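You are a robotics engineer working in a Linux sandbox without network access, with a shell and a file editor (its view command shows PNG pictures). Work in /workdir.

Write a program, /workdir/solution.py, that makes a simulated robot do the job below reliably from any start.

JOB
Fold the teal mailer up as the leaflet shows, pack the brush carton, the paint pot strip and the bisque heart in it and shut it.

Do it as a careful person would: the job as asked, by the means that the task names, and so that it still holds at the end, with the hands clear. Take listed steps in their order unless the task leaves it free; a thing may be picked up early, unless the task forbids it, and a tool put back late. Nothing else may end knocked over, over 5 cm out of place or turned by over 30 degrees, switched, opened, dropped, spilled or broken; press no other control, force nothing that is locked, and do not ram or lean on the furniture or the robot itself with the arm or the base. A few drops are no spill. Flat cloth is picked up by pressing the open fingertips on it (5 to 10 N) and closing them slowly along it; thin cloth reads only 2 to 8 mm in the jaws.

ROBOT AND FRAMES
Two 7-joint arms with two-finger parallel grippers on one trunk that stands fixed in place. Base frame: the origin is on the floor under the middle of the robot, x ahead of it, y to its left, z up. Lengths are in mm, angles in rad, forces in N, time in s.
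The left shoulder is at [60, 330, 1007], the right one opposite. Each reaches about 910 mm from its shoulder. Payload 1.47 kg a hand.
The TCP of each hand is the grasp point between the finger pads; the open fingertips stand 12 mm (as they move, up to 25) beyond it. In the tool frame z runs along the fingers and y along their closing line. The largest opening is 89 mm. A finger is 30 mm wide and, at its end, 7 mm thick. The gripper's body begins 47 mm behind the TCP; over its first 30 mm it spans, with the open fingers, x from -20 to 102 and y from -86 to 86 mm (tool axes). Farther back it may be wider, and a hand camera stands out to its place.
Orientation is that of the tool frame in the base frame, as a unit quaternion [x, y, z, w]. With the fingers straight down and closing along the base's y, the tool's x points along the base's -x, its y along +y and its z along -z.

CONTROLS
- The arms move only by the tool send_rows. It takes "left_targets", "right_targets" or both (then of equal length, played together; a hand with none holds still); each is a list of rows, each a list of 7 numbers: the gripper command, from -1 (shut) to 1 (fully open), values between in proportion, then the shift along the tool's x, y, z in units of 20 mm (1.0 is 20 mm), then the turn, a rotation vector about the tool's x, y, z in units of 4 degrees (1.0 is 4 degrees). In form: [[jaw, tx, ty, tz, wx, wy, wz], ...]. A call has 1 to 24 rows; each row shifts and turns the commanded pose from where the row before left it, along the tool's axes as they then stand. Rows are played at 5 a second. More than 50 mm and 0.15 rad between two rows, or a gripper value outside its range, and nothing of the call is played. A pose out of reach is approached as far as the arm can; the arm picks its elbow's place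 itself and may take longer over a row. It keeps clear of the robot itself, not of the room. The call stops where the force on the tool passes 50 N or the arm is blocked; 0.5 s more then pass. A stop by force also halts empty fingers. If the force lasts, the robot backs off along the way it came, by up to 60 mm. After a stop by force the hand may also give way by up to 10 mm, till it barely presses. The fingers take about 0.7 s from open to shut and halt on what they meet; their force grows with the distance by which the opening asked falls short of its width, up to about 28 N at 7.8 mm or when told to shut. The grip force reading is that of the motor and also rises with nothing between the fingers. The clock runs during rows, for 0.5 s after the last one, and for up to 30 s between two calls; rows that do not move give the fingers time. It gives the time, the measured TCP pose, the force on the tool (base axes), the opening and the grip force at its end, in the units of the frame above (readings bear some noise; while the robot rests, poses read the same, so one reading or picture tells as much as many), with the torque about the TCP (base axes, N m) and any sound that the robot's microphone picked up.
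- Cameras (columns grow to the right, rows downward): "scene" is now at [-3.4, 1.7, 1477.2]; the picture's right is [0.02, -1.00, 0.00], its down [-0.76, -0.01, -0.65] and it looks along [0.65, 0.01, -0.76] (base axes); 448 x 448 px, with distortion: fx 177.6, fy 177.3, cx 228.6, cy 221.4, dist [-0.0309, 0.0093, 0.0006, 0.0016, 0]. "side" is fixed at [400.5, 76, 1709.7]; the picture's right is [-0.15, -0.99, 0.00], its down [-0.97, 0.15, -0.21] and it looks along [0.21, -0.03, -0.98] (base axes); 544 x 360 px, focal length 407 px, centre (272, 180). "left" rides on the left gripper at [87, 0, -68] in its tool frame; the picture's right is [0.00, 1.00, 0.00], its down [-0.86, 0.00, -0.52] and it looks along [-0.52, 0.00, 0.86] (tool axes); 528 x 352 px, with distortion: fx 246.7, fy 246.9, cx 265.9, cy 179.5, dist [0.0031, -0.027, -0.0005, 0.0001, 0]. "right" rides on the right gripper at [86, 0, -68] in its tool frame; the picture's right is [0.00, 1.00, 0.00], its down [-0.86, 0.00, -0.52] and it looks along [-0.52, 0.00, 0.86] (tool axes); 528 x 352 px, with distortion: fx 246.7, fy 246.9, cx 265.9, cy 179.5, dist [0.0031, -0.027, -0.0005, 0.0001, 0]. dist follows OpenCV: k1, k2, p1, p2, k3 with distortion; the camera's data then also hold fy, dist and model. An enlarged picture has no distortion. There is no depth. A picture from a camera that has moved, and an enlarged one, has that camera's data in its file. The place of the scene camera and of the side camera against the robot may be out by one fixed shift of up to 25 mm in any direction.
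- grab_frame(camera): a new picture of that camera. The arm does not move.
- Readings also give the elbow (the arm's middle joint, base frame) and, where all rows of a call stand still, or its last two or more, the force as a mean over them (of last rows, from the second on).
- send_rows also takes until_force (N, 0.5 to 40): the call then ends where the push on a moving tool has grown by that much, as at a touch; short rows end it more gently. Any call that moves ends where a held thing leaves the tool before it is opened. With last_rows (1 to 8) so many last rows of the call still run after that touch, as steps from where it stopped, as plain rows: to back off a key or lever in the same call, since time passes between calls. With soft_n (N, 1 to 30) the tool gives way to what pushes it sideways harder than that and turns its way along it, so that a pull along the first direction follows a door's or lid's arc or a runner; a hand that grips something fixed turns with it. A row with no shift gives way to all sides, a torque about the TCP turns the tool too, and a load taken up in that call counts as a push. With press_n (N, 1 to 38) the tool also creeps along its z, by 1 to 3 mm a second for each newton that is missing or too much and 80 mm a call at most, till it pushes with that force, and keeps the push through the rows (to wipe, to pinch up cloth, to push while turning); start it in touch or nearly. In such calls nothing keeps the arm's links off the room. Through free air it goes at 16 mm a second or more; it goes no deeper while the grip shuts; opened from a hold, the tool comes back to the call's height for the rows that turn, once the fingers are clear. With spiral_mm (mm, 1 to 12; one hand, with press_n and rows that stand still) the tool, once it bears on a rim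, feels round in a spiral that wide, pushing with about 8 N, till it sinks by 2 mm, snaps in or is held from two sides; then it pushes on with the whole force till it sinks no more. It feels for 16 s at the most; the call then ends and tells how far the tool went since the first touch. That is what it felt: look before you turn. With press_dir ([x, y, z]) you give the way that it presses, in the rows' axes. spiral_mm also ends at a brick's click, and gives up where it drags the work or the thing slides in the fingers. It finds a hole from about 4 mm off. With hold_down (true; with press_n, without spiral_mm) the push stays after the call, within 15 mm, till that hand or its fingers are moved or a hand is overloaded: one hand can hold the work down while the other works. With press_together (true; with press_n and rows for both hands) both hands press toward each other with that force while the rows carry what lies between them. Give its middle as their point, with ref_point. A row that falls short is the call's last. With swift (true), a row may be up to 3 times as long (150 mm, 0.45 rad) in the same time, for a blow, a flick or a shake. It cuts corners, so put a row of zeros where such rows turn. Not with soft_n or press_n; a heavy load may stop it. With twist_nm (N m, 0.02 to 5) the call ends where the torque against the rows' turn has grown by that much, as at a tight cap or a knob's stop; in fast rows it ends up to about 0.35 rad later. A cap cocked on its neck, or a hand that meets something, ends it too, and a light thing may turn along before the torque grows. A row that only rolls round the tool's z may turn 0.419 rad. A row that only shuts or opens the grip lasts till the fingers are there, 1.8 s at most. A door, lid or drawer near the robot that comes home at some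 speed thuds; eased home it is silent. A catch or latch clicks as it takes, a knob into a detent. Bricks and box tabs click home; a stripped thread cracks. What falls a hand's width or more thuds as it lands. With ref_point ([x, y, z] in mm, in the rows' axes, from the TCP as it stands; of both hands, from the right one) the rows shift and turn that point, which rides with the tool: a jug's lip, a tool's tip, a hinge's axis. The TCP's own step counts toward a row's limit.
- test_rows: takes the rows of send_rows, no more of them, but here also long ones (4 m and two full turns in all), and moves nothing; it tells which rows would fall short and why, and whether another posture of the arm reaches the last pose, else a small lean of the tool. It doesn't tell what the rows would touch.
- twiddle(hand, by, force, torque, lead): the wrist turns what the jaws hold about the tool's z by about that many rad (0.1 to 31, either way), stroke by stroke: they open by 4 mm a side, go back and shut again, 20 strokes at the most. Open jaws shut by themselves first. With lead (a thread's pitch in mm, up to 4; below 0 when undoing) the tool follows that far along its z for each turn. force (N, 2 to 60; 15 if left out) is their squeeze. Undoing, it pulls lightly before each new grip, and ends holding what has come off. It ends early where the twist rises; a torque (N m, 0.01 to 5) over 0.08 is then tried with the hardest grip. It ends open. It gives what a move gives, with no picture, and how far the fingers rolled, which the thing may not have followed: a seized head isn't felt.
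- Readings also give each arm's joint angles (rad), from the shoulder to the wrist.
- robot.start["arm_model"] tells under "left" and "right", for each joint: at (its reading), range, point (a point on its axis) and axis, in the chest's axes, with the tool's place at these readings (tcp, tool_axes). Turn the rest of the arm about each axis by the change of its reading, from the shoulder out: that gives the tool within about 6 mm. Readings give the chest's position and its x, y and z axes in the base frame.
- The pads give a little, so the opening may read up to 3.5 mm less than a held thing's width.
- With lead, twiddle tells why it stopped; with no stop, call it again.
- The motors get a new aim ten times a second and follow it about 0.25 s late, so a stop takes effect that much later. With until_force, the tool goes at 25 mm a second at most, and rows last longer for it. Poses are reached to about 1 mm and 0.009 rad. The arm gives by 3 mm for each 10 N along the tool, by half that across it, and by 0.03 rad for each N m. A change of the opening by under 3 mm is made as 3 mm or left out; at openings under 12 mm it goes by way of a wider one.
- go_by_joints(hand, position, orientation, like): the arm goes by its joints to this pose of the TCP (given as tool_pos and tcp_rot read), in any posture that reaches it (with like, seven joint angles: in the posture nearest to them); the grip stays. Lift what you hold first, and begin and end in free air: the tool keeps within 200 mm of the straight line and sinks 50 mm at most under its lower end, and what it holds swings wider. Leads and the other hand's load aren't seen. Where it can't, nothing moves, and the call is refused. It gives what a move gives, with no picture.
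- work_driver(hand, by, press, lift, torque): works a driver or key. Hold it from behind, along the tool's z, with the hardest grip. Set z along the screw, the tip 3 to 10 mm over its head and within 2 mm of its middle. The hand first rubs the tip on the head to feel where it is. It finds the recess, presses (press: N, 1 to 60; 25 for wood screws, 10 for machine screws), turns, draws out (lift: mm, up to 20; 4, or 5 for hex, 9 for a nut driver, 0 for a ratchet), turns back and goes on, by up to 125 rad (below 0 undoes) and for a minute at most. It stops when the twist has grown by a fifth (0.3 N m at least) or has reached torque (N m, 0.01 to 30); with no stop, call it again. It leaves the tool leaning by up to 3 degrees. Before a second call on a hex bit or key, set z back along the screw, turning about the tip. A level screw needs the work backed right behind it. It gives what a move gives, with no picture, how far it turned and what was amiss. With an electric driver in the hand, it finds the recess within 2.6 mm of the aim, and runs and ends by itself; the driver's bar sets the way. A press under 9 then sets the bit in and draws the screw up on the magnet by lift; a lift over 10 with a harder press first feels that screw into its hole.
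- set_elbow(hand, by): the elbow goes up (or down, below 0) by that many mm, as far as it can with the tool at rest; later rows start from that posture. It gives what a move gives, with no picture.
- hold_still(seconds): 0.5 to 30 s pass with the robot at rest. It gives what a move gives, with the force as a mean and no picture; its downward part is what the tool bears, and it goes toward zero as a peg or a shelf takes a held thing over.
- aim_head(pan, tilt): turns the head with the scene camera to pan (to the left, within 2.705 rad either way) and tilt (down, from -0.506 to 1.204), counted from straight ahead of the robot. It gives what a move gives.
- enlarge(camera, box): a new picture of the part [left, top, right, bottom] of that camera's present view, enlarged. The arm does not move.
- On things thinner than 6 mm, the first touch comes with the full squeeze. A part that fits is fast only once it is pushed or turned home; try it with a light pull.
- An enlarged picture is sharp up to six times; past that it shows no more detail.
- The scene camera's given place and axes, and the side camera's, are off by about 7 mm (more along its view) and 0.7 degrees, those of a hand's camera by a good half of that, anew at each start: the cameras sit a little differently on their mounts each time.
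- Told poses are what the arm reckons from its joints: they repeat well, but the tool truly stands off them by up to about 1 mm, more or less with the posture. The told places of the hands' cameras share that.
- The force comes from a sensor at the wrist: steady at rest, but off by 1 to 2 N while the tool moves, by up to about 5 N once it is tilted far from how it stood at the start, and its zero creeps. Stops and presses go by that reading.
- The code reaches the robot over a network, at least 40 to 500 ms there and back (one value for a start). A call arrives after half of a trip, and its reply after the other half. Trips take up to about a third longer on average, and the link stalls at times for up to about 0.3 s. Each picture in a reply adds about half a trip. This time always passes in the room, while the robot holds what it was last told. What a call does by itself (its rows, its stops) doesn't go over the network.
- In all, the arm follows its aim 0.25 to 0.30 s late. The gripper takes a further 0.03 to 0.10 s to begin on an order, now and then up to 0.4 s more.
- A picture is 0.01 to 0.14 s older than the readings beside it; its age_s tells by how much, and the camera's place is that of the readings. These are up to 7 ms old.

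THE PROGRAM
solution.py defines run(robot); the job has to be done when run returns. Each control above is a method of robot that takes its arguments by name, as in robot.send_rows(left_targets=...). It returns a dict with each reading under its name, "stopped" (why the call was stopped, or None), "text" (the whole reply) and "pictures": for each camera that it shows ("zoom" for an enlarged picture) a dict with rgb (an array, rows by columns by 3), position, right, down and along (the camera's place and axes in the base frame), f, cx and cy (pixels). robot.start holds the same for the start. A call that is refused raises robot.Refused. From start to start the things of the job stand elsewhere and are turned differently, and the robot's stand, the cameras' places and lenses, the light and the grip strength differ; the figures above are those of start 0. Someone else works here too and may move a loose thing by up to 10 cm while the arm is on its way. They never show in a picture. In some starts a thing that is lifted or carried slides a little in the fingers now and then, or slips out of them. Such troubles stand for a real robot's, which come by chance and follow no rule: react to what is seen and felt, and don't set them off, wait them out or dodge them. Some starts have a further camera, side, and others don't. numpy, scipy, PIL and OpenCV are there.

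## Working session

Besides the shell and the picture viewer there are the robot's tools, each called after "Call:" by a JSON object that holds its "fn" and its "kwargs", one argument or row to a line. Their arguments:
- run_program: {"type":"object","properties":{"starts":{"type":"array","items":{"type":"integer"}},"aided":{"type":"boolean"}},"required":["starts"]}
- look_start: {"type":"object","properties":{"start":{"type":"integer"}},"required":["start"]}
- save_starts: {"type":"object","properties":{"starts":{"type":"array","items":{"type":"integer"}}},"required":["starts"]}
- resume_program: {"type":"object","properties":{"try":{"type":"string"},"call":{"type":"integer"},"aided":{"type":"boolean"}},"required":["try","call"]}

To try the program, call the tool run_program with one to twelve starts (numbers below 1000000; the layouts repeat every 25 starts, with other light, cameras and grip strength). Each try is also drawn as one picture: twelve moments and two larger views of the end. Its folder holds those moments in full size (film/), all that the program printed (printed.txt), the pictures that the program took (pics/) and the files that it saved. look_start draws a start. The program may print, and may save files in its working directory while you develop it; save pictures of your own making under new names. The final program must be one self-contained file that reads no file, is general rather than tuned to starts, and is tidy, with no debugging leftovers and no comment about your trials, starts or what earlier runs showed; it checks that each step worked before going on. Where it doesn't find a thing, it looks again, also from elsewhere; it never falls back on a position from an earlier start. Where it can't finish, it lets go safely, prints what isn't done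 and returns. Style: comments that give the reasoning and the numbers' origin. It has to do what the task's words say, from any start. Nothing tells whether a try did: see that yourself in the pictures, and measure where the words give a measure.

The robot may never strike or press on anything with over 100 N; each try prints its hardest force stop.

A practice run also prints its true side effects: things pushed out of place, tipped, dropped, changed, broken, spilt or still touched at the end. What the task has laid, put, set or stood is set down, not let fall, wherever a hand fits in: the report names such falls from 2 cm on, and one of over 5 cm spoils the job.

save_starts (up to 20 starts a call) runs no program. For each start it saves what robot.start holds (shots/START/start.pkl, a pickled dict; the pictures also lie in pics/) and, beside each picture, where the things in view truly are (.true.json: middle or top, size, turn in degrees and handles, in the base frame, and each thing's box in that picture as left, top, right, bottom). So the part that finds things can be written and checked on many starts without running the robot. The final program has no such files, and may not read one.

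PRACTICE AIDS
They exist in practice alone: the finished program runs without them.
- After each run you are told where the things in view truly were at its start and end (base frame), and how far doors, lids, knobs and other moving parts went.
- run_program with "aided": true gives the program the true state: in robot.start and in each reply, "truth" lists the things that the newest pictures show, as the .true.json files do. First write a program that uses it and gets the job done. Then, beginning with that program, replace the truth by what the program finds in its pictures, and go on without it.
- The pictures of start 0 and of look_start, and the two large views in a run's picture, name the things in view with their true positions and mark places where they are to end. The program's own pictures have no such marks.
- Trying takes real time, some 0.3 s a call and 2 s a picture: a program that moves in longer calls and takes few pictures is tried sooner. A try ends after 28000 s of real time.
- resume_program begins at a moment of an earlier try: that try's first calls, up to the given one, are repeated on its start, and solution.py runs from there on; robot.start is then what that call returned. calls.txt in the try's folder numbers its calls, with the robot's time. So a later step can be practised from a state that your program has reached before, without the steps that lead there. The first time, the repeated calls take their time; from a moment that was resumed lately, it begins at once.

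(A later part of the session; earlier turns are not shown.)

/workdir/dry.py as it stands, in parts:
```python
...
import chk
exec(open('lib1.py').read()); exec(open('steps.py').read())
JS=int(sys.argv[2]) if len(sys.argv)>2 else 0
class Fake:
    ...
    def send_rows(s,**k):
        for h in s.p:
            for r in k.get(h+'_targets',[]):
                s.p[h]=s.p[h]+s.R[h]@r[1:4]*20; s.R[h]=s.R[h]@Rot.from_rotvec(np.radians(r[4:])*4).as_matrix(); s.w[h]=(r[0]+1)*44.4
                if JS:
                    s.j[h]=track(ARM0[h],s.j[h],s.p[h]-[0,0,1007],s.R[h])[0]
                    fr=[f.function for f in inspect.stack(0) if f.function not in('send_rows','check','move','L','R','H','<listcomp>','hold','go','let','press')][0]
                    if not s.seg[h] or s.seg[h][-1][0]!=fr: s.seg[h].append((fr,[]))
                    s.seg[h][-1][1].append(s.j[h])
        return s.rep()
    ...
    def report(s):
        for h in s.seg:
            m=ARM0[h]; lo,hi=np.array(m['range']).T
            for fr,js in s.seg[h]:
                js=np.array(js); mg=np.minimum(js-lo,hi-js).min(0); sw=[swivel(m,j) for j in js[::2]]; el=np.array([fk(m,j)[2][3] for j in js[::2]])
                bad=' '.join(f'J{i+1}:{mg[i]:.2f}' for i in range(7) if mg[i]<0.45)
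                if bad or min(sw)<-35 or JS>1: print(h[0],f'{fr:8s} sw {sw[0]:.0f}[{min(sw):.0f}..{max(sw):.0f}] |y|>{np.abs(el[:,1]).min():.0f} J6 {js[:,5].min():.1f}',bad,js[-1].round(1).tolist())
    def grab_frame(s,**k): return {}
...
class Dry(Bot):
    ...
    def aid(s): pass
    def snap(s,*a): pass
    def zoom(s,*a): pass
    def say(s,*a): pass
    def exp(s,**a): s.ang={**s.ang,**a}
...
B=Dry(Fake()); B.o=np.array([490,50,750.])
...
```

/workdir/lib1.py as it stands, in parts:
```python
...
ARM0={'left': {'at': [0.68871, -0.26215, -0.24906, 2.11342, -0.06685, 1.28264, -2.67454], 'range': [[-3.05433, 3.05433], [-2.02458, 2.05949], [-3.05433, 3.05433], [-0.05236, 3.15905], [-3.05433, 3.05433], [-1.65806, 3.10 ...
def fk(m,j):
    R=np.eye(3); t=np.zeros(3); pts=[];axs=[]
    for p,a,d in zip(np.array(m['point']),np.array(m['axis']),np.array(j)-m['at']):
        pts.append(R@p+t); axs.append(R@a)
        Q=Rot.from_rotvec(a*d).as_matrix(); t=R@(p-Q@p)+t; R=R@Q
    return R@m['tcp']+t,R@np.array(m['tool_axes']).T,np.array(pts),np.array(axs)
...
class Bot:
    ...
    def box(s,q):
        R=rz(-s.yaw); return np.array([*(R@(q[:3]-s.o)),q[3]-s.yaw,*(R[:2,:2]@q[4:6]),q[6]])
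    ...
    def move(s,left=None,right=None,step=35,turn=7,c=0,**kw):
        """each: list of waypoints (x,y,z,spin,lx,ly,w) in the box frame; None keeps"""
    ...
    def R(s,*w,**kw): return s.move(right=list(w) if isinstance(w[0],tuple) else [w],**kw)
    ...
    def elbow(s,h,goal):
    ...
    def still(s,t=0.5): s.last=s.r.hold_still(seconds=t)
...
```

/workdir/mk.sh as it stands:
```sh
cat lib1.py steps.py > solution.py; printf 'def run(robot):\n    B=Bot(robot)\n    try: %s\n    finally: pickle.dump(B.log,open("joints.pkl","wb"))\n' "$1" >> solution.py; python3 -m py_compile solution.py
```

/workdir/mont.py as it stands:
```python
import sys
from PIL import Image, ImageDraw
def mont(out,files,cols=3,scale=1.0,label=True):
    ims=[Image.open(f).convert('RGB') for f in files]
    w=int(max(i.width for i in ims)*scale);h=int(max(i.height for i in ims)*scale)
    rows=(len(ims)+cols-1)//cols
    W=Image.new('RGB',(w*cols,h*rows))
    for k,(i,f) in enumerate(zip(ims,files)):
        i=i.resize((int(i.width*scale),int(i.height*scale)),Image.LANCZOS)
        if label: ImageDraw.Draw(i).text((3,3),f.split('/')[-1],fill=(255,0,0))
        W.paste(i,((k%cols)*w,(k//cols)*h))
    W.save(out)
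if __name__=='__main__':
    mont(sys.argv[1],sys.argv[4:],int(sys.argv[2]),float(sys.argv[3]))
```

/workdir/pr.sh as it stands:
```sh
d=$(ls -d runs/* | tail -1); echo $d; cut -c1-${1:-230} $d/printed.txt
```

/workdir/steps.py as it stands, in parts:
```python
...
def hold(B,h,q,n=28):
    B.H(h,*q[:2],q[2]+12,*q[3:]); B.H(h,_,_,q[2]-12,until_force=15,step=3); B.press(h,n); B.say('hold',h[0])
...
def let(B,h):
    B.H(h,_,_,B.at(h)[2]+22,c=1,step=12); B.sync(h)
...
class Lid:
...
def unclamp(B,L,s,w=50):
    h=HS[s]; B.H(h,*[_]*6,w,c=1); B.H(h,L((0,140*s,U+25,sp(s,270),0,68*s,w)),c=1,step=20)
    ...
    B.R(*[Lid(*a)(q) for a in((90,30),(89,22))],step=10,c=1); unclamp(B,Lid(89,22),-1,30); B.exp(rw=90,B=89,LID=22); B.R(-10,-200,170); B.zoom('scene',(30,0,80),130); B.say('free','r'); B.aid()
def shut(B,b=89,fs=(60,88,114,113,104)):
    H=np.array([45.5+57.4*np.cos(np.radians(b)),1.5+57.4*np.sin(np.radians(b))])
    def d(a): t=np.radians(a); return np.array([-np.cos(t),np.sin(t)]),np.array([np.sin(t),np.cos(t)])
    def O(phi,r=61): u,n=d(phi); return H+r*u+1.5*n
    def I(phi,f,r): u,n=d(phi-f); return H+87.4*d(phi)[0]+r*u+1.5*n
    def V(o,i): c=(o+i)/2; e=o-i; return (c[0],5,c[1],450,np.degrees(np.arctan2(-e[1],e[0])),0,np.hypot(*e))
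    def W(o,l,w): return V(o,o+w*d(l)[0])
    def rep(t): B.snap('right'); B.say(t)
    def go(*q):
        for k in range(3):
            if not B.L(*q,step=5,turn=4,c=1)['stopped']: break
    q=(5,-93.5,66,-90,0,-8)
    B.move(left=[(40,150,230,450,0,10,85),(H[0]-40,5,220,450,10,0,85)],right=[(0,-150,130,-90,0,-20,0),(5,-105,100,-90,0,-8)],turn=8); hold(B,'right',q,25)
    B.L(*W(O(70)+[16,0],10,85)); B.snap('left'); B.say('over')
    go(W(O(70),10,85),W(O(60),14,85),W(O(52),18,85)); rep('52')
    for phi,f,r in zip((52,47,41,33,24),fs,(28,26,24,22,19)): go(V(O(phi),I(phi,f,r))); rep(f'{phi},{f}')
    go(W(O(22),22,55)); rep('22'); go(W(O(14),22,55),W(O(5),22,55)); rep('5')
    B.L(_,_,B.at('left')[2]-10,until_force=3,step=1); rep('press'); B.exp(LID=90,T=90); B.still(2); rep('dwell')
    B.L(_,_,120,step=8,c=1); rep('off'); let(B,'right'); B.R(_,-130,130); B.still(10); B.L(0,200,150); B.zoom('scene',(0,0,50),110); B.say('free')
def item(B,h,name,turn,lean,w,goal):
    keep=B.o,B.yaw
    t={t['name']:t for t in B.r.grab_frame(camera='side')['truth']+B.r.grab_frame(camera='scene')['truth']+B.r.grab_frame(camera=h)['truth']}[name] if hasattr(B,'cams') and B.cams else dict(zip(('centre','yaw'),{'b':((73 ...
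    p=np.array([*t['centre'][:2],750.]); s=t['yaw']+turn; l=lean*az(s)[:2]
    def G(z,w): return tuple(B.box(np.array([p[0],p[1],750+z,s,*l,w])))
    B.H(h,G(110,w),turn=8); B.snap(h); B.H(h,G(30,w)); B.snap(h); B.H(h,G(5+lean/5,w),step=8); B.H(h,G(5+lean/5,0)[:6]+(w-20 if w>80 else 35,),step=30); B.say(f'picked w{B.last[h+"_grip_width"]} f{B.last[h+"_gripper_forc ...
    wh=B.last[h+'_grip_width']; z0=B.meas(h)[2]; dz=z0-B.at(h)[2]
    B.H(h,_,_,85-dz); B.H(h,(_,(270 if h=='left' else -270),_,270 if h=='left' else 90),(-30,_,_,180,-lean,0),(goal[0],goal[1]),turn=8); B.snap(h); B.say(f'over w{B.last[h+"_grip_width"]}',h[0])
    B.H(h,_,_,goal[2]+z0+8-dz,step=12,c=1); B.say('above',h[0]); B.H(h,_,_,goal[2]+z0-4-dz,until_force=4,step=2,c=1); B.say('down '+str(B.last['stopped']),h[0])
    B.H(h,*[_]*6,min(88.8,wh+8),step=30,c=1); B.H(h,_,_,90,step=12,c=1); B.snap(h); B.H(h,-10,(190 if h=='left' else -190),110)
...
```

Call:
{"fn": "resume_program", "kwargs": {
  "try": "runs/044_start12",
  "call": 220,
  "aided": true
}}

```text
start 12: the program ran to its end; ended at 477 s after 91 calls; force stops 0; side effects: none; picture: runs/045_start12/film.png
truly, at the start (base frame, mm): teal mailer middle [577.0, 56.0, 751.0], turned -93.0 degrees; brush carton middle [738.0, -177.0, 758.0], turned 134.0 degrees; teal mailer inside top [581.0, 56.0, 753.0], turned -93.0 degrees; paint pot strip middle [717.0, 236.0, 758.0], turned -71.0 degrees; bisque heart middle [645.0, -281.0, 758.0], turned 4.0 degrees; teal mailer left front ear middle [511.0, 159.0, 751.0], turned to -0.0 degrees (shut 90.0, open 0.0); teal mailer front wall middle [504.0, 60.0, 751.0], turned to 0.0 degrees (shut 90.0, open 0.0); teal mailer right front ear middle [499.0, -39.0,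 751.0], turned to -0.0 degrees (shut 90.0, open 0.0); teal mailer right inner wall middle [568.0, -119.0, 751.0], turned to -0.0 degrees (shut 90.0, open 0.0); teal mailer left outer wall middle [584.0, 168.0, 751.0], turned to -0.0 degrees (shut 90.0, open 0.0); teal mailer left wall top middle [585.0, 200.0, 751.0], turned to -0.0 degrees (shut 90.0, open 0.0); teal mailer right wall top middle [569.0, -88.0, 751.0], turned to -0.0 degrees (shut 90.0, open 0.0); teal mailer left inner wall middle [587.0, 231.0, 751.0], turned to -0.0 degrees (shut 90.0, open 0.0); teal mailer right outer wall middle [571.0, -56.0, 751.0], turned to -0.0 degrees (shut 90.0, open 0.0); drying fan plug middle [515.0, -422.0, 865.0], turned 0.0 degrees; teal mailer left back ear middle [655.0, 151.0, 751.0], turned to 0.0 degrees (shut 90.0, open 0.0)
truly, at the end (base frame, mm): teal mailer middle [567.0, 136.0, 751.0], turned -99.0 degrees; brush carton middle [738.0, -177.0, 758.0], turned 134.0 degrees; paint pot strip middle [717.0, 236.0, 758.0], turned -71.0 degrees; bisque heart middle [645.0, -281.0, 758.0], turned 4.0 degrees; teal mailer right lid wing middle [555.0, 70.0, 821.0], turned to 103.3 degrees (shut 90.0, open 0.0); teal mailer right wall top middle [554.0, 57.0, 809.0], turned to 88.1 degrees (shut 90.0, open 0.0); teal mailer right outer wall middle [554.0, 54.0, 780.0], turned to 89.5 degrees (shut 90.0, open 0.0); teal mailer right inner wall middle [555.0, 61.0, 781.0], turned to 91.2 degrees (shut 90.0, open 0.0); teal mailer right back ear middle [580.0, 53.0, 778.0], turned to 89.4 degrees (shut 90.0, open 0.0); teal mailer right front ear middle [529.0, 61.0, 778.0], turned to 89.4 degrees (shut 90.0, open 0.0); teal mailer lid middle [578.0, 134.0, 837.0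], turned to 49.4 degrees (shut 90.0, open 0.0); teal mailer tuck flap middle [521.0, 144.0, 859.0], turned to 52.7 degrees (shut 90.0, open 0.0); teal mailer left lid wing middle [577.0, 207.0, 821.0], turned to 91.1 degrees (shut 90.0, open 0.0); teal mailer left wall top middle [581.0, 215.0, 809.0], turned to 90.4 degrees (shut 90.0, open 0.0); teal mailer left outer wall middle [581.0, 218.0, 780.0], turned to 89.5 degrees (shut 90.0, open 0.0); teal mailer left back ear middle [606.0, 211.0, 778.0], turned to 89.4 degrees (shut 90.0, open 0.0)
truly, parts that move: teal mailer left front ear turns from 90 (shut) to 0 (open) degrees: -0 at the start, -1 to 167.5 on the way, 89.4 at the end; teal mailer front wall turns from 90 (shut) to 0 (open) degrees: 0 at the start, 0 to 90.4 on the way, 90.2 at the end; teal mailer right front ear turns from 90 (shut) to 0 (open) degrees: -0 at the start, -1 to 170.4 on the way, 89.4 at the end; teal mailer right inner wall turns from 90 (shut) to 0 (open) degrees: -0 at the start, -0 to 109.5 on the way, 91.2 at the end; teal mailer left outer wall turns from 90 (shut) to 0 (open) degrees: -0 at the start, -0 to 90.5 on the way, 89.5 at the end; teal mailer left wall top turns from 90 (shut) to 0 (open) degrees: -0 at the start, -0 to 99.2 on the way, 90.4 at the end; teal mailer right wall top turns from 90 (shut) to 0 (open) degrees: -0 at the start, -0 to 89.8 on the way, 88.1 at the end; teal mailer left inner wall turns from 90 (shut) to 0 (open) degrees: -0 at the start, -0 to 109.4 on the way, 88.9 at the end
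81, -0.241, 1.511, 1.908] [277.0, 315.9, 1209.9] []
445 52,60 l(-4.6 5.0 127.3) F(4.7 1.8 11.4) r(6.8 -89.4 58.2) F(-4.4 -4.6 24.8) M[569, 138, 751] -9 t0 B=91 LID=18 T=74 rfe=91 rbe=91 ro=90 lt=90 rt=88 ri=91 lw=91 rw=103
SHORT left 9.5 [-0.175, 0.375, 0.592, 1.861, -0.234, 0.998, 1.918] [210.9, 327.2, 1263.8] []
446 47,88 l(-6.8 5.5 115.6) F(6.4 2.3 8.2) r(6.8 -89.4 58.2) F(-4.1 -4.3 24.5) M[569, 138, 751] -9 t0 F=90 LID=22 T=92 rfe=91 rbe=91 ro=90 lt=90 rt=88 ri=91 lw=91 rw=103
SHORT left 10.6 [-0.202, 0.204, 0.579, 2.178, -0.283, 0.564, 1.979] [166.0, 321.8, 1284.9] []
448 41,114 l(-6.1 5.3 107.4) F(5.8 1.5 8.6) r(7.0 -89.4 58.0) F(-3.8 -4.1 24.3) M[569, 138, 751] -9 t0 F=90 LID=25 T=107 rfe=91 rbe=91 ro=90 lt=90 rt=88 ri=91 lw=91 rw=103
SHORT left 13.2 [-0.195, 0.164, 0.56, 2.274, -0.332, 0.428, 2.03] [155.0, 320.1, 1289.1] []
449 33,113 l(-10.7 5.3 103.1) F(4.9 1.1 12.3) r(7.0 -89.4 58.0) F(-3.9 -3.9 24.1) M[569, 139, 751] -9 t0 F=90 LID=30 T=106 rfe=91 rbe=91 ro=90 lt=90 rt=88 ri=91 lw=91 rw=103
SHORT left 16.7 [-0.187, 0.148, 0.546, 2.32, -0.363, 0.37, 2.063] [151.2, 319.0, 1290.0] []
450 24,104 l(-16.4 5.2 98.7) F(-0.8 2.2 20.6) r(6.9 -89.3 58.0) F(-3.3 -3.3 23.8) M[569, 139, 751] -9 t0 F=90 LID=35 T=102 rfe=91 rbe=91 ro=90 lt=90 rt=88 ri=91 lw=91 rw=103
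STOP stopped in row 8 (left hand): the held thing left the tool; the commanded pose is now the measured one
454 22 l(-34.2 5.2 94.6) F(2.5 0.5 2.2) r(7.3 -89.2 58.0) F(-2.6 -2.6 22.9) M[569, 139, 751] -9 t0 F=90 LID=64 T=58 rfe=91 rbe=91 ro=90 lt=90 rt=88 ri=91 lw=91 rw=103
455 5 l(-39.3 4.9 76.5) F(0.9 1.2 3.2) r(7.4 -89.1 58.0) F(-3.4 -3.6 24.3) M[569, 139, 751] -9 t0 F=90 LID=84 T=58 rfe=91 rbe=91 ro=90 lt=90 rt=88 ri=91 lw=91 rw=103
457 press l(-38.6 5.0 74.9) F(0.0 1.0 2.9) r(7.4 -89.1 58.0) F(-3.1 -3.1 23.8) M[569, 139, 751] -9 t0 F=90 LID=85 T=53 rfe=91 rbe=91 ro=90 lt=90 rt=88 ri=91 lw=91 rw=103
460 dwell l(-38.8 5.0 75.0) F(0.2 1.3 3.0) r(7.5 -89.1 58.2) F(-3.0 -3.0 23.8) M[569, 139, 751] -9 t0 F=90 LID=85 T=53 rfe=91 rbe=91 ro=90 lt=90 rt=88 ri=91 lw=91 rw=103
462 off l(-39.5 5.0 119.5) F(0.1 0.2 0.5) r(7.6 -89.0 58.2) F(-2.6 -2.5 23.5) M[570, 139, 751] -9 t0 F=90 B=91 LID=49 T=53 rfe=91 rbe=91 ro=90 rt=88 ri=91 lw=91 rw=103
SHORT right 18.3 [0.293, 0.602, 0.384, 1.674, -0.162, 0.805, 2.454] [252.0, -251.8, 1221.0] []
477 free l(-0.3 199.0 148.4) F(0.0 0.3 0.5) r(4.8 -129.9 129.9) F(0.9 1.0 -0.2) M[567, 136, 751] -9 t0 LID=49 T=53 rfe=89 rbe=89 lo=90 ro=90 lt=90 rt=88 ri=91 lw=91 rw=103
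```

```bash
cd /workdir; bash pr.sh 210 | head -42; cat runs/045_start12/calls.txt | awk '{printf "%s:%s:%s ", $1,$2,substr($4,1,4)}' | tail -c 1700; ls runs/045_start12/pics | grep png | tr '\n' ' '
```

```text
runs/045_start12
354 carried r(-45.0 -29.9 17.5) F(0.2 -0.1 1.0) M[560, 136, 752] -8 t0 F=90 B=89 LID=-5 lfe=89 rfe=89 rbe=89 ro=90 rt=88 li=89 ri=91
lid {'F': 90.2, 'rfe': 89.4, 'ri': 91.3, 'ro': 89.5, 'rt': 88.0, 'rbe': 89.4, 'B': 89.4, 'LID': -4.9, 'lfe': 89.4, 'rw': 0.0, 'li': 88.9, 'lt': 90.4, 'T': -1.1, 'lw': 0.5}
368 clamp w2.8 l(49.2 48.8 95.9) F(0.2 0.0 0.0) M[557, 128, 752] -8 t0 B=89 LID=-5 T=-1 lfe=89 lbe=89 lo=90 lt=90 rt=88 li=89
374 elbow 9>32 in 2 r(67.8 -190.2 174.4) F(1.9 -0.4 0.4) M[557, 128, 752] -8 t1 F=90 B=89 LID=-4 T=-1 lfe=89 lbe=89 lo=90 lt=90 li=89
377 w45 l(47.9 49.1 96.0) F(-2.5 1.4 0.6) r(41.9 -97.9 97.8) F(3.4 -1.2 1.4) M[551, 133, 752] -12 t1 LID=-4 lbe=89 rbe=89 lo=90 ro=90 lt=90 rt=88 li=89 ri=91 lw=4 rw=26
380 w90 l(51.4 52.4 96.1) F(1.9 4.0 0.2) r(39.3 -80.5 96.9) F(-0.7 -4.2 0.6) M[559, 130, 753] -7 t2 LID=-3 lbe=89 rbe=89 lo=90 ro=90 lt=90 rt=88 li=89 ri=91 lw=-1 rw=98
384 w w7.6 l(49.6 49.9 96.0) F(0.2 2.6 0.2) r(48.6 -51.1 95.9) F(1.1 -2.4 0.2) M[556, 129, 753] -8 t2 LID=-3 lbe=89 rbe=89 lo=90 ro=90 lt=90 rt=88 li=89 ri=91 rw=172
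390 w45 l(40.2 96.0 98.1) F(2.3 1.0 1.1) r(47.0 -50.2 95.8) F(-0.8 -1.2 0.2) M[553, 130, 753] -7 t2 LID=-4 T=-1 lbe=89 rbe=89 lo=90 ro=90 lt=90 rt=88 ri=91 lw=29 rw=172
393 w90 l(40.0 80.1 97.3) F(-0.2 1.9 0.1) r(48.6 -50.7 96.1) F(2.0 -1.8 0.2) M[556, 130, 753] -8 t2 LID=-4 lbe=89 rbe=89 lo=90 ro=90 lt=90 rt=88 li=89 ri=91 lw=77 rw=172
397 w w5.6 l(47.0 50.6 96.3) F(0.6 3.0 0.6) r(46.9 -50.3 95.7) F(0.9 -2.7 0.6) M[554, 131, 753] -8 t2 LID=-4 lbe=89 rbe=89 lo=90 ro=90 lt=90 rt=88 li=89 ri=91 lw=172 rw=172
410 t45 l(47.3 11.6 173.7) F(6.5 1.0 -0.3) r(42.5 -47.8 96.2) F(-4.6 -0.9 0.8) M[551, 132, 752] -6 t0 F=90 B=90 LID=-4 T=27 rfe=89 rbe=89 ro=90 rt=88 ri=91 lw=91 rw=172
412 t l(23.3 10.2 148.7) F(2.5 0.1 5.3) r(45.1 -48.5 95.7) F(-0.9 1.0 0.3) M[551, 132, 754] -7 t3 B=90 LID=-2 T=100 rfe=89 rbe=89 ro=90 lt=90 rt=88 ri=91 lw=91 rw=172
415 free l(51.4 10.6 225.8) F(0.4 0.4 0.2) r(47.7 -49.8 96.0) F(1.2 0.1 0.1) M[555, 131, 754] -8 t2 F=90 B=90 LID=-3 T=50 rfe=89 rbe=89 ro=90 rt=88 ri=91 lw=91 rw=172
417 flaps l(22.5 170.0 239.6) F(0.4 0.3 0.6) r(47.7 -49.8 96.0) F(1.1 -0.0 0.0) M[555, 131, 754] -8 t2 F=90 B=90 LID=-4 T=50 rfe=89 rbe=89 ro=90 rt=88 ri=91 lw=91 rw=172
420 lid40 r(20.2 -49.6 88.5) F(2.0 -0.0 2.9) M[559, 131, 752] -9 t1 F=90 B=91 LID=36 T=50 rfe=89 rbe=89 ro=90 rt=88 ri=91 lw=91 rw=172
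426 free r(-10.2 -200.5 170.0) F(1.3 0.4 0.5) M[568, 136, 751] -10 t0 LID=14 T=49 rfe=89 rbe=89 lo=90 ro=90 lt=90 rt=88 ri=91 lw=91 rw=104
439 hold r(6.4 -90.0 58.3) F(-4.1 -4.3 20.4) M[569, 138, 751] -10 t0 F=90 B=91 LID=14 T=49 rfe=91 rbe=91 ro=90 rt=88 ri=91 lw=91 rw=103
440 over l(-0.7 3.7 125.2) F(0.2 0.1 0.5) r(6.5 -89.9 58.3) F(-5.0 -5.6 25.1) M[569, 138, 751] -10 t0 B=91 LID=14 T=49 rfe=91 rbe=91 ro=90 lt=90 rt=88 ri=91 lw=91 rw=103
442 52 l(-29.0 4.6 122.8) F(1.5 0.2 3.3) r(6.6 -89.6 58.3) F(-4.6 -5.1 25.0) M[570, 138, 751] -10 t0 F=90 LID=32 T=49 rfe=91 rbe=91 ro=90 lt=90 rt=88 ri=91 lw=91 rw=103
SHORT left 10.2 [-0.063, 0.667, 0.56, 1.381, -0.241, 1.511, 1.908] [277.0, 315.9, 1209.9] []
445 52,60 l(-4.6 5.0 127.3) F(4.7 1.8 11.4) r(6.8 -89.4 58.2) F(-4.4 -4.6 24.8) M[569, 138, 751] -9 t0 B=91 LID=18 T=74 rfe=91 rbe=91 ro=90 lt=90 rt=88 ri=91 lw=91 rw=103
SHORT left 9.5 [-0.175, 0.375, 0.592, 1.861, -0.234, 0.998, 1.918] [210.9, 327.2, 1263.8] []
446 47,88 l(-6.8 5.5 115.6) F(6.4 2.3 8.2) r(6.8 -89.4 58.2) F(-4.1 -4.3 24.5) M[569, 138, 751] -9 t0 F=90 LID=22 T=92 rfe=91 rbe=91 ro=90 lt=90 rt=88 ri=91 lw=91 rw=103
SHORT left 10.6 [-0.202, 0.204, 0.579, 2.178, -0.283, 0.564, 1.979] [166.0, 321.8, 1284.9] []
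448 41,114 l(-6.1 5.3 107.4) F(5.8 1.5 8.6) r(7.0 -89.4 58.0) F(-3.8 -4.1 24.3) M[569, 138, 751] -9 t0 F=90 LID=25 T=107 rfe=91 rbe=91 ro=90 lt=90 rt=88 ri=91 lw=91 rw=103
SHORT left 13.2 [-0.195, 0.164, 0.56, 2.274, -0.332, 0.428, 2.03] [155.0, 320.1, 1289.1] []
449 33,113 l(-10.7 5.3 103.1) F(4.9 1.1 12.3) r(7.0 -89.4 58.0) F(-3.9 -3.9 24.1) M[569, 139, 751] -9 t0 F=90 LID=30 T=106 rfe=91 rbe=91 ro=90 lt=90 rt=88 ri=91 lw=91 rw=103
SHORT left 16.7 [-0.187, 0.148, 0.546, 2.32, -0.363, 0.37, 2.063] [151.2, 319.0, 1290.0] []
450 24,104 l(-16.4 5.2 98.7) F(-0.8 2.2 20.6) r(6.9 -89.3 58.0) F(-3.3 -3.3 23.8) M[569, 139, 751] -9 t0 F=90 LID=35 T=102 rfe=91 rbe=91 ro=90 lt=90 rt=88 ri=91 lw=91 rw=103
STOP stopped in row 8 (left hand): the held thing left the tool; the commanded pose is now the measured one
454 22 l(-34.2 5.2 94.6) F(2.5 0.5 2.2) r(7.3 -89.2 58.0) F(-2.6 -2.6 22.9) M[569, 139, 751] -9 t0 F=90 LID=64 T=58 rfe=91 rbe=91 ro=90 lt=90 rt=88 ri=91 lw=91 rw=103
455 5 l(-39.3 4.9 76.5) F(0.9 1.2 3.2) r(7.4 -89.1 58.0) F(-3.4 -3.6 24.3) M[569, 139, 751] -9 t0 F=90 LID=84 T=58 rfe=91 rbe=91 ro=90 lt=90 rt=88 ri=91 lw=91 rw=103
457 press l(-38.6 5.0 74.9) F(0.0 1.0 2.9) r(7.4 -89.1 58.0) F(-3.1 -3.1 23.8) M[569, 139, 751] -9 t0 F=90 LID=85 T=53 rfe=91 rbe=91 ro=90 lt=90 rt=88 ri=91 lw=91 rw=103
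460 dwell l(-38.8 5.0 75.0) F(0.2 1.3 3.0) r(7.5 -89.1 58.2) F(-3.0 -3.0 23.8) M[569, 139, 751] -9 t0 F=90 LID=85 T=53 rfe=91 rbe=91 ro=90 lt=90 rt=88 ri=91 lw=91 rw=103
462 off l(-39.5 5.0 119.5) F(0.1 0.2 0.5) r(7.6 -89.0 58.2) F(-2.6 -2.5 23.5) M[570, 139, 751] -9 t0 F=90 B=91 LID=49 T=53 rfe=91 rbe=91 ro=90 rt=88 ri=91 lw=91 rw=103
SHORT right 18.3 [0.293, 0.602, 0.384, 1.674, -0.162, 0.805, 2.454] [252.0, -251.8, 1221.0] []
477 free l(-0.3 199.0 148.4) F(0.0 0.3 0.5) r(4.8 -129.9 129.9) F(0.9 1.0 -0.2) M[567, 136, 751] -9 t0 LID=49 T=53 rfe=89 rbe=89 lo=90 ro=90 lt=90 rt=88 ri=91 lw=91 rw=103
send 199:329.0:send 200:330.8:send 201:332.2:send 202:333.4:send 203:335.0:send 204:336.7:send 205:337.5:send 206:337.6:grab 207:339.4:send 208:341.0:send 209:341.1:grab 210:342.1:send 211:343.3:send 212:344.7:send 213:346.9:send 214:346.9:grab 215:348.5:send 216:348.6:grab 217:349.6:send 218:349.7:grab 219:352.3:send 220:352.4:grab 221:354.4:send 222:354.5:grab 223:355.5:send 224:356.8:send 225:360.4:send 226:360.4:grab 227:360.5:enla 228:365.1:send 229:366.4:send 230:368.0:send 231:368.0:grab 232:370.9:send 233:372.5:go_b 234:373.5:go_b 235:375.1:send 236:376.9:send 237:376.9:grab 238:378.4:send 239:380.0:send 240:380.1:grab 241:381.9:send 242:383.2:send 243:384.0:send 244:384.1:grab 245:385.3:send 246:386.9:send 247:388.4:send 248:390.2:send 249:390.2:grab 250:391.7:send 251:393.3:send 252:393.4:grab 253:394.6:send 254:395.8:send 255:397.2:send 256:397.2:grab 257:399.2:send 258:400.8:send 259:406.2:send 260:408.2:send 261:410.4:send 262:410.5:grab 263:412.4:send 264:412.4:grab 265:413.9:send 266:414.9:send 267:414.9:grab 268:416.6:send 269:416.6:enla 270:420.5:send 271:420.6:grab 272:422.0:send 273:423.0:send 274:424.6:send 275:425.8:send 276:425.9:enla 277:431.3:send 278:434.3:send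 279:435.2:send 280:437.4:send 281:439.0:send 282:440.2:send 283:440.2:grab 284:442.3:send 285:442.4:grab 286:444.6:send 287:444.7:grab 288:446.3:send 289:446.4:grab 290:447.8:send 291:447.9:grab 292:448.9:send 293:449.0:grab 294:450.2:send 295:450.3:grab 296:452.3:send 297:453.6:send 298:453.7:grab 299:455.1:send 300:455.2:grab 301:456.8:send 302:456.9:grab 303:459.5:hold 304:459.6:grab 305:461.5:send 306:461.6:grab 307:462.6:send 308:463.9:send 309:474.4:hold 310:477.0:send 311:477.1:enla 258_right.png 260_right.png 264_scene.png 265_zoom.png 269_left.png 275_right.png 279_right.png 283_right.png 288_left.png 291_left.png 295_left.png 302_left.png 304_left.png 307_left.png 309_zoom.png 311_right.png 317_zoom.png 324_left.png 326_right.png 329_right.png 331_right.png 333_right.png 335_right.png 337_right.png 340_right.png 342_right.png 344_right.png 346_right.png 348_right.png 354_zoom.png 
```

```bash
cd /workdir/runs/045_start12; python3 ../../mont.py ../../v/a.png 3 0.8 pics/317_zoom.png pics/324_left.png pics/326_right.png pics/329_right.png pics/333_right.png pics/337_right.png pics/340_right.png pics/342_right.png pics/354_zoom.png
```

```text
(no output)
```

View /workdir/v/a.png

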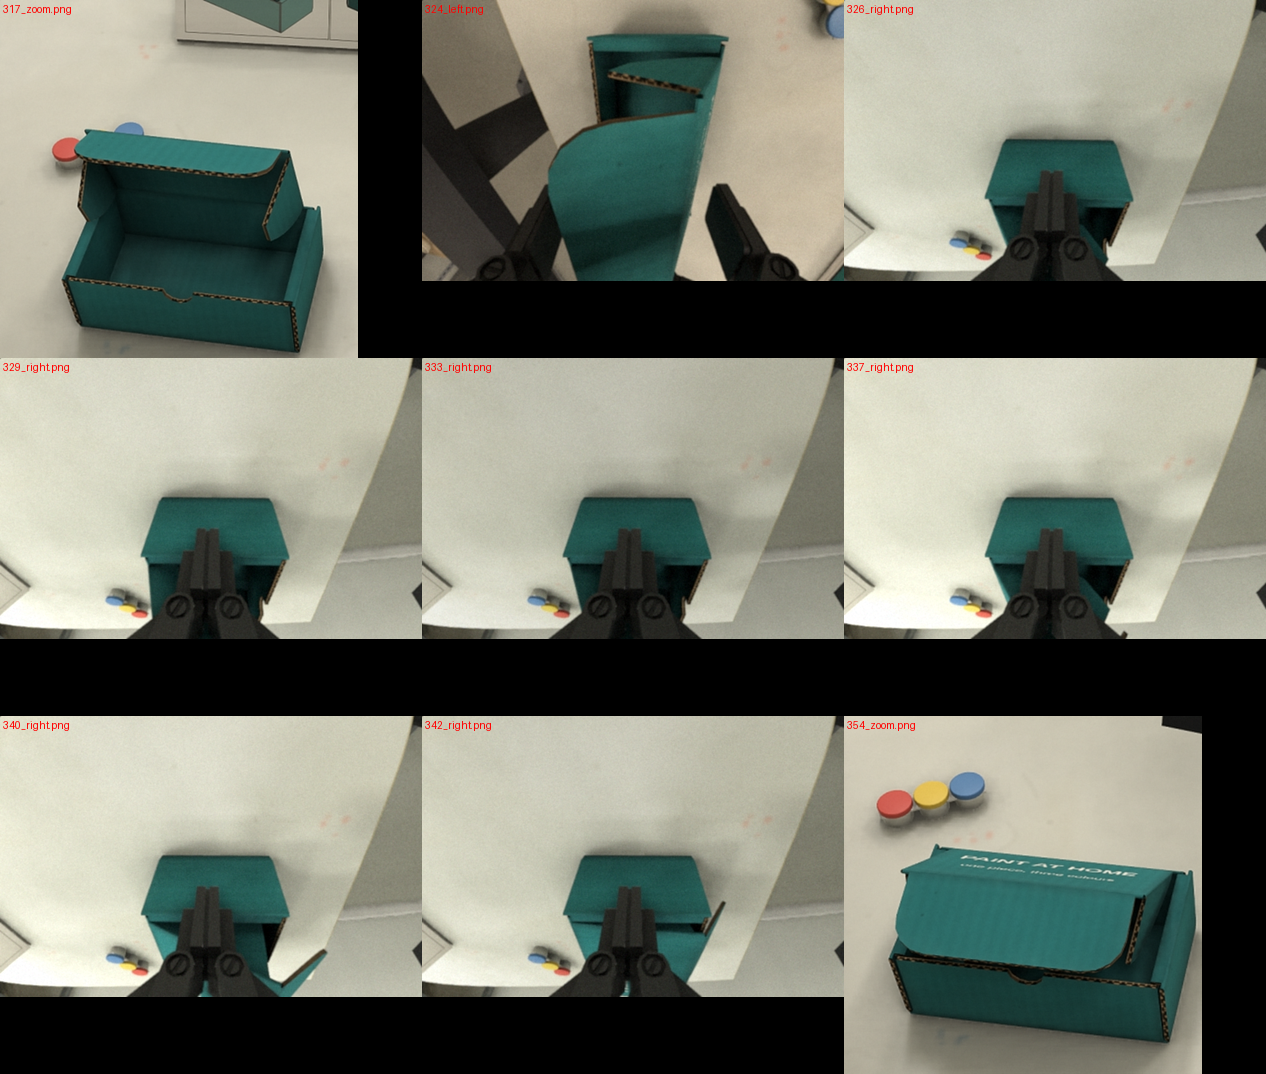

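```bash
cd /workdir
python3 - <<'E'
s=open('steps.py').read()
a=s.index('def shut('); b=s.index('def item(')
s=s[:a]+'''def release(B):
    L=Lid(89,-4); unclamp(B,L,-1,40); B.exp(rw=100); B.R(-10,-200,170); B.zoom('scene',(30,0,80),130); B.say('free','r'); B.aid()
def shut(B,b=89.5):
    H=np.array([45.5+57.4*np.cos(np.radians(b)),1.5+57.4*np.sin(np.radians(b))])
    def d(a): t=np.radians(a); return np.array([-np.cos(t),np.sin(t)]),np.array([np.sin(t),np.cos(t)])
    def O(phi,r=70): u,n=d(phi); return H+r*u+1.5*n
    def I(phi,f,r): u,n=d(phi-f); return H+87.4*d(phi)[0]+r*u+1.5*n
    def V(o,i): c=(o+i)/2; e=o-i; return (c[0],5,c[1],450,np.degrees(np.arctan2(-e[1],e[0])),0,np.hypot(*e))
    def W(o,l,w): return V(o,o+w*d(l)[0])
    def rep(t): B.snap('right'); B.say(t)
    def go(*q):
        for k in range(3):
            if not B.L(*q,step=5,turn=4,c=1)['stopped']: break
    q=(5,-93.5,66,-90,0,-8)
    B.move(left=[(40,150,240,450,0,10,85),(H[0]-25,5,220,450,0,0,85)],right=[(0,-150,130,-90,0,-20,0),(5,-105,100,-90,0,-8)],turn=8); hold(B,'right',q,25)
    B.L(*W(O(95)+[9,0],0,85)); B.snap('left'); B.say('over')
    go(W(O(90),2,85),W(O(72),14,85),W(O(55),27,85)); rep('55')
    for phi,f,r in((55,45,33),(55,70,32),(53,92,30),(49,108,28),(43,118,27),(33,120,25),(24,112,22)): go(V(O(phi),I(phi,f,r))); rep(f'{phi},{f}')
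    go(W(O(22),-20,55)); rep('22'); go(W(O(14),0,55),W(O(5),12,55)); rep('5')
    go(W(O(-3),12,55)); rep('press'); B.exp(LID=90,T=90); B.still(4); rep('dwell')
    B.L(_,_,120,step=8,c=1); rep('off'); let(B,'right'); B.R(_,-130,130); B.still(10); B.L(0,200,150); B.zoom('scene',(0,0,50),110); B.say('free')
'''+s[b:]
open('steps.py','w').write(s)
s=open('dry.py').read()
s=s.replace("                    fr=[f.function","                    e=np.linalg.norm(fk(ARM0[h],s.j[h])[0]+[0,0,1007]-s.p[h])\n                    if e>2: print('UNREACH',h,round(e),B.box(np.r_[s.p[h],0,0,0,0])[:3].round())\n                    fr=[f.function")
s=s.replace("""J6 {js[:,5].min():.1f}'""","""J4 {js[:,3].min():.1f} J6 {js[:,5].min():.1f}'""")
open('dry.py','w').write(s)
E
python3 dry.py 'frm("044");B.o=np.array([540,88,750.]);B.yaw=10; B.A={"B":89,"LID":-4}; carry(B,-1,555,131,-8); drop(B,-1); flaps(B,110); release(B); shut(B)' 2 | tail -14;  python3 dry.py 'frm("044");B.o=np.array([540,88,750.]);B.yaw=10; B.A={"B":89,"LID":-4};B.exp(B=89,F=90,LID=-4,lfe=90,rfe=90,lbe=90,rbe=90,lo=90,ro=90,lt=90,rt=90,li=90,ri=90); carry(B,-1,555,131,-8); drop(B,-1); flaps(B,90); release(B); shut(B)'
```

```text
l clamp    sw 68[60..69] |y|>527 J4 1.3 J6 1.1  [-1.0, 1.4, 1.3, 1.6, -0.1, 1.1, -1.7]
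l unclamp  sw 69[68..69] |y|>544 J4 1.4 J6 1.1  [-1.0, 1.4, 1.3, 1.4, -0.1, 1.3, -1.7]
l wing     sw 69[68..69] |y|>529 J4 1.2 J6 1.1  [-1.0, 1.4, 1.3, 1.6, -0.1, 1.1, -1.7]
l unclamp  sw 69[68..69] |y|>545 J4 1.4 J6 1.1  [-1.0, 1.4, 1.3, 1.4, -0.1, 1.3, -1.7]
l flap     sw 66[10..66] |y|>341 J4 1.4 J6 0.8  [-0.3, 0.3, 0.7, 1.7, 0.1, 1.1, 1.7]
l flaps    sw 11[11..11] |y|>348 J4 1.6 J6 1.1  [-0.6, 0.3, 0.6, 1.6, 0.2, 1.3, 1.4]
l shut     sw 11[2..21] |y|>314 J4 1.3 J6 0.1 J7:-0.69 [-0.4, 0.4, 0.5, 1.6, -0.2, 1.3, 1.6]
r carry    sw 10[8..10] |y|>222 J4 1.9 J6 0.3  [0.5, 0.6, 0.3, 1.9, 0.5, 0.3, 1.9]
r drop     sw 8[2..8] |y|>222 J4 1.9 J6 0.3  [0.1, 0.1, 0.4, 2.3, 0.7, 0.6, -0.3]
r flaps    sw 2[2..7] |y|>305 J4 1.9 J6 0.6  [-0.2, 0.3, 0.4, 1.9, 1.0, 0.9, -1.8]
r wing     sw 40[40..61] |y|>432 J4 1.9 J6 0.2  [-0.5, 1.2, 1.2, 1.9, 0.6, 0.2, -1.8]
r unclamp  sw 60[56..60] |y|>432 J4 1.9 J6 0.2  [-0.8, 1.1, 1.3, 2.1, 0.5, 0.4, -1.8]
r release  sw 55[53..55] |y|>505 J4 2.2 J6 0.4  [-1.2, 0.9, 1.5, 2.4, 0.6, 0.4, -1.8]
r shut     sw 50[10..50] |y|>260 J4 1.7 J6 0.4  [0.1, 0.4, 0.5, 1.8, -0.1, 0.9, 2.4]
lid {'B': 89, 'LID': -4}
wing:154 r:POST=22 @ [81, -145, 105, 87, 2, -68, 0]
unclamp:147 r:POST=35 @ [52, -140, 121, 87, 2, -68, 40]
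release:181 r:POST=35 @ [42, -150, 129, 87, 2, -68, 40]
```

```bash
cd /workdir; sed -i "s/turn=8); hold(B,'right',q,25)/turn=8); B.elbow('left',EL); hold(B,'right',q,25)/" steps.py; for el in -15 25 35 45; do python3 dry.py 'EL='$el';frm("044");B.o=np.array([540,88,750.]);B.yaw=10; B.A={"B":89,"LID":-4}; carry(B,-1,555,131,-8); drop(B,-1); flaps(B,110); release(B); shut(B)' 2 | grep -E "l shut|UNR"; done
```

```text
l shut     sw 11[-31..12] |y|>166 J4 1.3 J6 -0.4 J7:0.22 [0.5, 0.5, -0.6, 1.6, 0.2, 1.4, 1.3]
l shut     sw 11[4..34] |y|>326 J4 1.3 J6 0.1 J7:-0.64 [-0.6, 0.5, 0.8, 1.6, -0.4, 1.4, 1.7]
l shut     sw 11[7..43] |y|>331 J4 1.3 J6 0.2 J7:-0.59 [-0.8, 0.6, 1.0, 1.6, -0.5, 1.4, 1.8]
l shut     sw 11[11..51] |y|>331 J4 1.3 J6 0.3 J7:-0.46 [-0.9, 0.8, 1.2, 1.6, -0.7, 1.5, 1.9]
```

```bash
cd /workdir; python3 - <<'E'
s=open('steps.py').read()
s=s.replace("""for phi,f,r in((55,45,33),(55,70,32),(53,92,30),(49,108,28),(43,118,27),(33,120,25),(24,112,22)): go(V(O(phi),I(phi,f,r))); rep(f'{phi},{f}')""","""for phi,f,r,ro in((55,45,33,70),(55,70,32,70),(53,92,30,68),(49,108,28,64),(43,118,27,60),(33,120,25,55),(24,112,21,46)): go(V(O(phi,ro),I(phi,f,r))); rep(f'{phi},{f}')""")
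s=s.replace("go(W(O(22),-20,55)); rep('22'); go(W(O(14),0,55),W(O(5),12,55)); rep('5')","go(W(O(22,46),0,62)); rep('22'); go(W(O(14,56),10,62),W(O(5),14,62)); rep('5')").replace("go(W(O(-3),12,55))","go(W(O(-3),14,62))")
s=s.replace("B.elbow('left',EL)","B.elbow('left',30)")
open('steps.py','w').write(s)
E
python3 dry.py 'frm("044");B.o=np.array([540,88,750.]);B.yaw=10; B.A={"B":89,"LID":-4}; carry(B,-1,555,131,-8); drop(B,-1); flaps(B,110); release(B); shut(B)' 2 | grep -E "l shut|UNR"; bash mk.sh 'B.o=np.array([555,131,750.]);B.yaw=-8; B.q["right"][6]=0; release(B); shut(B)'
```

```text
l shut     sw 11[11..39] |y|>331 J4 1.3 J6 0.6  [-0.7, 0.7, 1.0, 1.5, -0.5, 1.5, 1.8]
```

Call:
{"fn": "resume_program", "kwargs": {
  "try": "runs/045_start12",
  "call": 269,
  "aided": true
}}

```text
start 12: the program ran to its end; ended at 479 s after 44 calls; force stops 0; side effects: none; picture: runs/046_start12/film.png
truly, at the start (base frame, mm): teal mailer middle [577.0, 56.0, 751.0], turned -93.0 degrees; brush carton middle [738.0, -177.0, 758.0], turned 134.0 degrees; teal mailer inside top [581.0, 56.0, 753.0], turned -93.0 degrees; paint pot strip middle [717.0, 236.0, 758.0], turned -71.0 degrees; bisque heart middle [645.0, -281.0, 758.0], turned 4.0 degrees; teal mailer left front ear middle [511.0, 159.0, 751.0], turned to -0.0 degrees (shut 90.0, open 0.0); teal mailer front wall middle [504.0, 60.0, 751.0], turned to 0.0 degrees (shut 90.0, open 0.0); teal mailer right front ear middle [499.0, -39.0, 751.0], turned to -0.0 degrees (shut 90.0, open 0.0); teal mailer right inner wall middle [568.0, -119.0, 751.0], turned to -0.0 degrees (shut 90.0, open 0.0); teal mailer left outer wall middle [584.0, 168.0, 751.0], turned to -0.0 degrees (shut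 90.0, open 0.0); teal mailer left wall top middle [585.0, 200.0, 751.0], turned to -0.0 degrees (shut 90.0, open 0.0); teal mailer right wall top middle [569.0, -88.0, 751.0], turned to -0.0 degrees (shut 90.0, open 0.0); teal mailer left inner wall middle [587.0, 231.0, 751.0], turned to -0.0 degrees (shut 90.0, open 0.0); teal mailer right outer wall middle [571.0, -56.0, 751.0], turned to -0.0 degrees (shut 90.0, open 0.0); drying fan plug middle [515.0, -422.0, 865.0], turned 0.0 degrees; teal mailer left back ear middle [655.0, 151.0, 751.0], turned to 0.0 degrees (shut 90.0, open 0.0)
truly, at the end (base frame, mm): teal mailer middle [575.0, 145.0, 751.0], turned -97.0 degrees; brush carton middle [738.0, -177.0, 758.0], turned 134.0 degrees; teal mailer inside top [579.0, 144.0, 753.0], turned -97.0 degrees; paint pot strip middle [717.0, 236.0, 758.0], turned -71.0 degrees; bisque heart middle [645.0, -281.0, 758.0], turned 4.0 degrees; teal mailer right lid wing middle [564.0, 78.0, 820.0], turned to 103.3 degrees (shut 90.0, open 0.0); teal mailer right wall top middle [564.0, 65.0, 809.0], turned to 88.0 degrees (shut 90.0, open 0.0); teal mailer right outer wall middle [564.0, 62.0, 780.0], turned to 89.5 degrees (shut 90.0, open 0.0); teal mailer right inner wall middle [565.0, 69.0, 781.0], turned to 91.3 degrees (shut 90.0, open 0.0); teal mailer right front ear middle [539.0, 68.0, 778.0], turned to 89.4 degrees (shut 90.0, open 0.0); teal mailer lid middle [584.0, 143.0, 836.0], turned to 50.8 degrees (shut 90.0, open 0.0); teal mailer tuck flap middle [526.0, 151.0, 860.0], turned to 45.0 degrees (shut 90.0, open 0.0); teal mailer left lid wing middle [582.0, 216.0, 819.0], turned to 91.1 degrees (shut 90.0, open 0.0); teal mailer left wall top middle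 [585.0, 224.0, 809.0], turned to 90.3 degrees (shut 90.0, open 0.0); teal mailer left outer wall middle [585.0, 227.0, 780.0], turned to 89.5 degrees (shut 90.0, open 0.0); teal mailer left inner wall middle [584.0, 220.0, 781.0], turned to 89.0 degrees (shut 90.0, open 0.0)
truly, parts that move: teal mailer left front ear turns from 90 (shut) to 0 (open) degrees: -0 at the start, -0 to -0 on the way, -0 at the end; teal mailer front wall turns from 90 (shut) to 0 (open) degrees: 0 at the start, 0 to 90.7 on the way, 90.6 at the end; teal mailer right front ear turns from 90 (shut) to 0 (open) degrees: -0 at the start, -0 to 90.2 on the way, 89.4 at the end; teal mailer right inner wall turns from 90 (shut) to 0 (open) degrees: -0 at the start, -0 to 91.4 on the way, 91.3 at the end; teal mailer left outer wall turns from 90 (shut) to 0 (open) degrees: -0 at the start, -0 to 89.5 on the way, 89.5 at the end; teal mailer left wall top turns from 90 (shut) to 0 (open) degrees: -0 at the start, -0 to 90.4 on the way, 90.3 at the end; teal mailer right wall top turns from 90 (shut) to 0 (open) degrees: -0 at the start, -0 to 88 on the way, 88 at the end; teal mailer left inner wall turns from 90 (shut) to 0 (open) degrees: -0 at the start, -0 to 89 on the way, 89 at the end
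rfe=90 ro=90 lt=90 rt=88 ri=91 lw=91 rw=104
440 55 l(-30.6 5.1 138.0) F(2.5 0.3 1.8) r(6.5 -88.6 58.4) F(-4.2 -3.0 23.9) M[575, 146, 751] -6 t0 F=90 B=91 LID=33 T=50 rfe=90 ro=90 lt=90 rt=88 ri=91 lw=91 rw=103
442 55,45 l(-15.2 4.7 129.1) F(1.2 0.2 2.8) r(6.9 -88.6 58.4) F(-3.7 -2.6 23.9) M[575, 146, 751] -6 t0 F=90 B=91 LID=33 T=49 rfe=90 ro=90 lt=90 rt=88 ri=91 lw=91 rw=103
445 55,70 l(-14.4 4.9 121.5) F(-0.2 1.0 3.4) r(7.1 -88.4 58.3) F(-4.2 -3.6 25.4) M[575, 146, 751] -6 t0 F=90 B=91 LID=34 T=65 rfe=90 ro=90 lt=90 rt=88 ri=91 lw=91 rw=103
446 53,92 l(-13.1 4.3 113.6) F(-0.6 0.9 3.3) r(7.2 -88.3 58.3) F(-3.9 -3.2 25.1) M[575, 146, 751] -6 t0 F=90 B=91 LID=37 T=84 rfe=90 ro=90 lt=90 rt=88 ri=91 lw=91 rw=103
448 49,108 l(-11.9 4.5 106.4) F(-2.1 1.5 5.0) r(7.3 -88.3 58.3) F(-3.3 -2.9 24.8) M[576, 146, 751] -6 t0 F=90 B=91 LID=40 T=98 rfe=90 ro=90 lt=90 rt=88 ri=91 lw=91 rw=103
449 43,118 l(-12.9 4.2 98.9) F(-2.9 2.0 6.0) r(7.4 -88.3 58.3) F(-3.0 -2.8 24.8) M[576, 146, 751] -6 t0 F=90 B=91 LID=46 T=104 rfe=90 ro=90 lt=90 rt=88 ri=91 lw=91 rw=103
450 33,120 l(-16.6 4.1 88.2) F(-4.1 1.1 7.9) r(7.6 -88.3 58.1) F(-2.6 -2.4 24.4) M[576, 146, 751] -6 t0 F=90 B=90 LID=57 T=102 rfe=90 ro=90 lt=90 rt=88 ri=91 lw=91 rw=103
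451 24,112 l(-18.0 4.2 78.2) F(-3.5 0.4 6.0) r(7.7 -88.2 58.1) F(-2.4 -2.1 24.4) M[576, 146, 751] -6 t0 F=90 B=90 LID=66 T=90 rfe=90 ro=90 lt=90 rt=88 ri=91 lw=91 rw=103
453 22 l(-26.1 4.9 78.7) F(2.9 0.9 2.6) r(7.8 -88.2 58.1) F(-2.6 -2.1 24.7) M[576, 146, 751] -6 t0 F=90 B=91 LID=64 T=57 rfe=90 ro=90 lt=90 rt=88 ri=91 lw=91 rw=103
455 5 l(-53.3 4.5 74.8) F(1.7 0.4 2.4) r(7.9 -88.0 58.1) F(-2.3 -2.1 24.3) M[576, 146, 751] -6 t0 F=90 LID=83 T=56 rfe=90 ro=90 lt=90 rt=88 li=89 ri=91 lw=91 rw=103
456 press l(-50.7 4.2 69.0) F(4.3 1.5 8.2) r(7.9 -88.0 58.2) F(-2.2 -1.7 24.3) M[576, 146, 751] -6 t0 F=90 LID=85 T=45 rfe=90 ro=90 lt=90 rt=88 li=89 ri=91 lw=91 rw=103
461 dwell l(-50.9 4.3 68.8) F(4.0 0.6 8.1) r(8.0 -87.9 58.2) F(-2.1 -1.6 24.1) M[576, 146, 751] -6 t0 F=91 LID=86 T=45 rfe=90 ro=90 lt=90 rt=88 li=89 ri=91 lw=91 rw=103
463 off l(-54.2 4.5 119.7) F(0.3 0.3 0.7) r(8.1 -87.9 58.2) F(-2.0 -1.3 24.1) M[576, 146, 751] -6 t0 F=91 B=91 LID=52 T=45 rfe=90 ro=90 lt=90 rt=88 ri=91 lw=91 rw=103
SHORT right 19.1 [0.356, 0.639, 0.314, 1.592, -0.105, 0.85, 2.34] [256.0, -240.0, 1212.0] []
478 free l(-0.5 199.8 150.3) F(0.2 0.3 0.6) r(3.9 -129.7 129.7) F(1.1 0.7 0.2) M[575, 145, 751] -7 t0 LID=51 T=45 rfe=89 lo=90 ro=90 lt=90 rt=88 li=89 ri=91 lw=91 rw=103
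```

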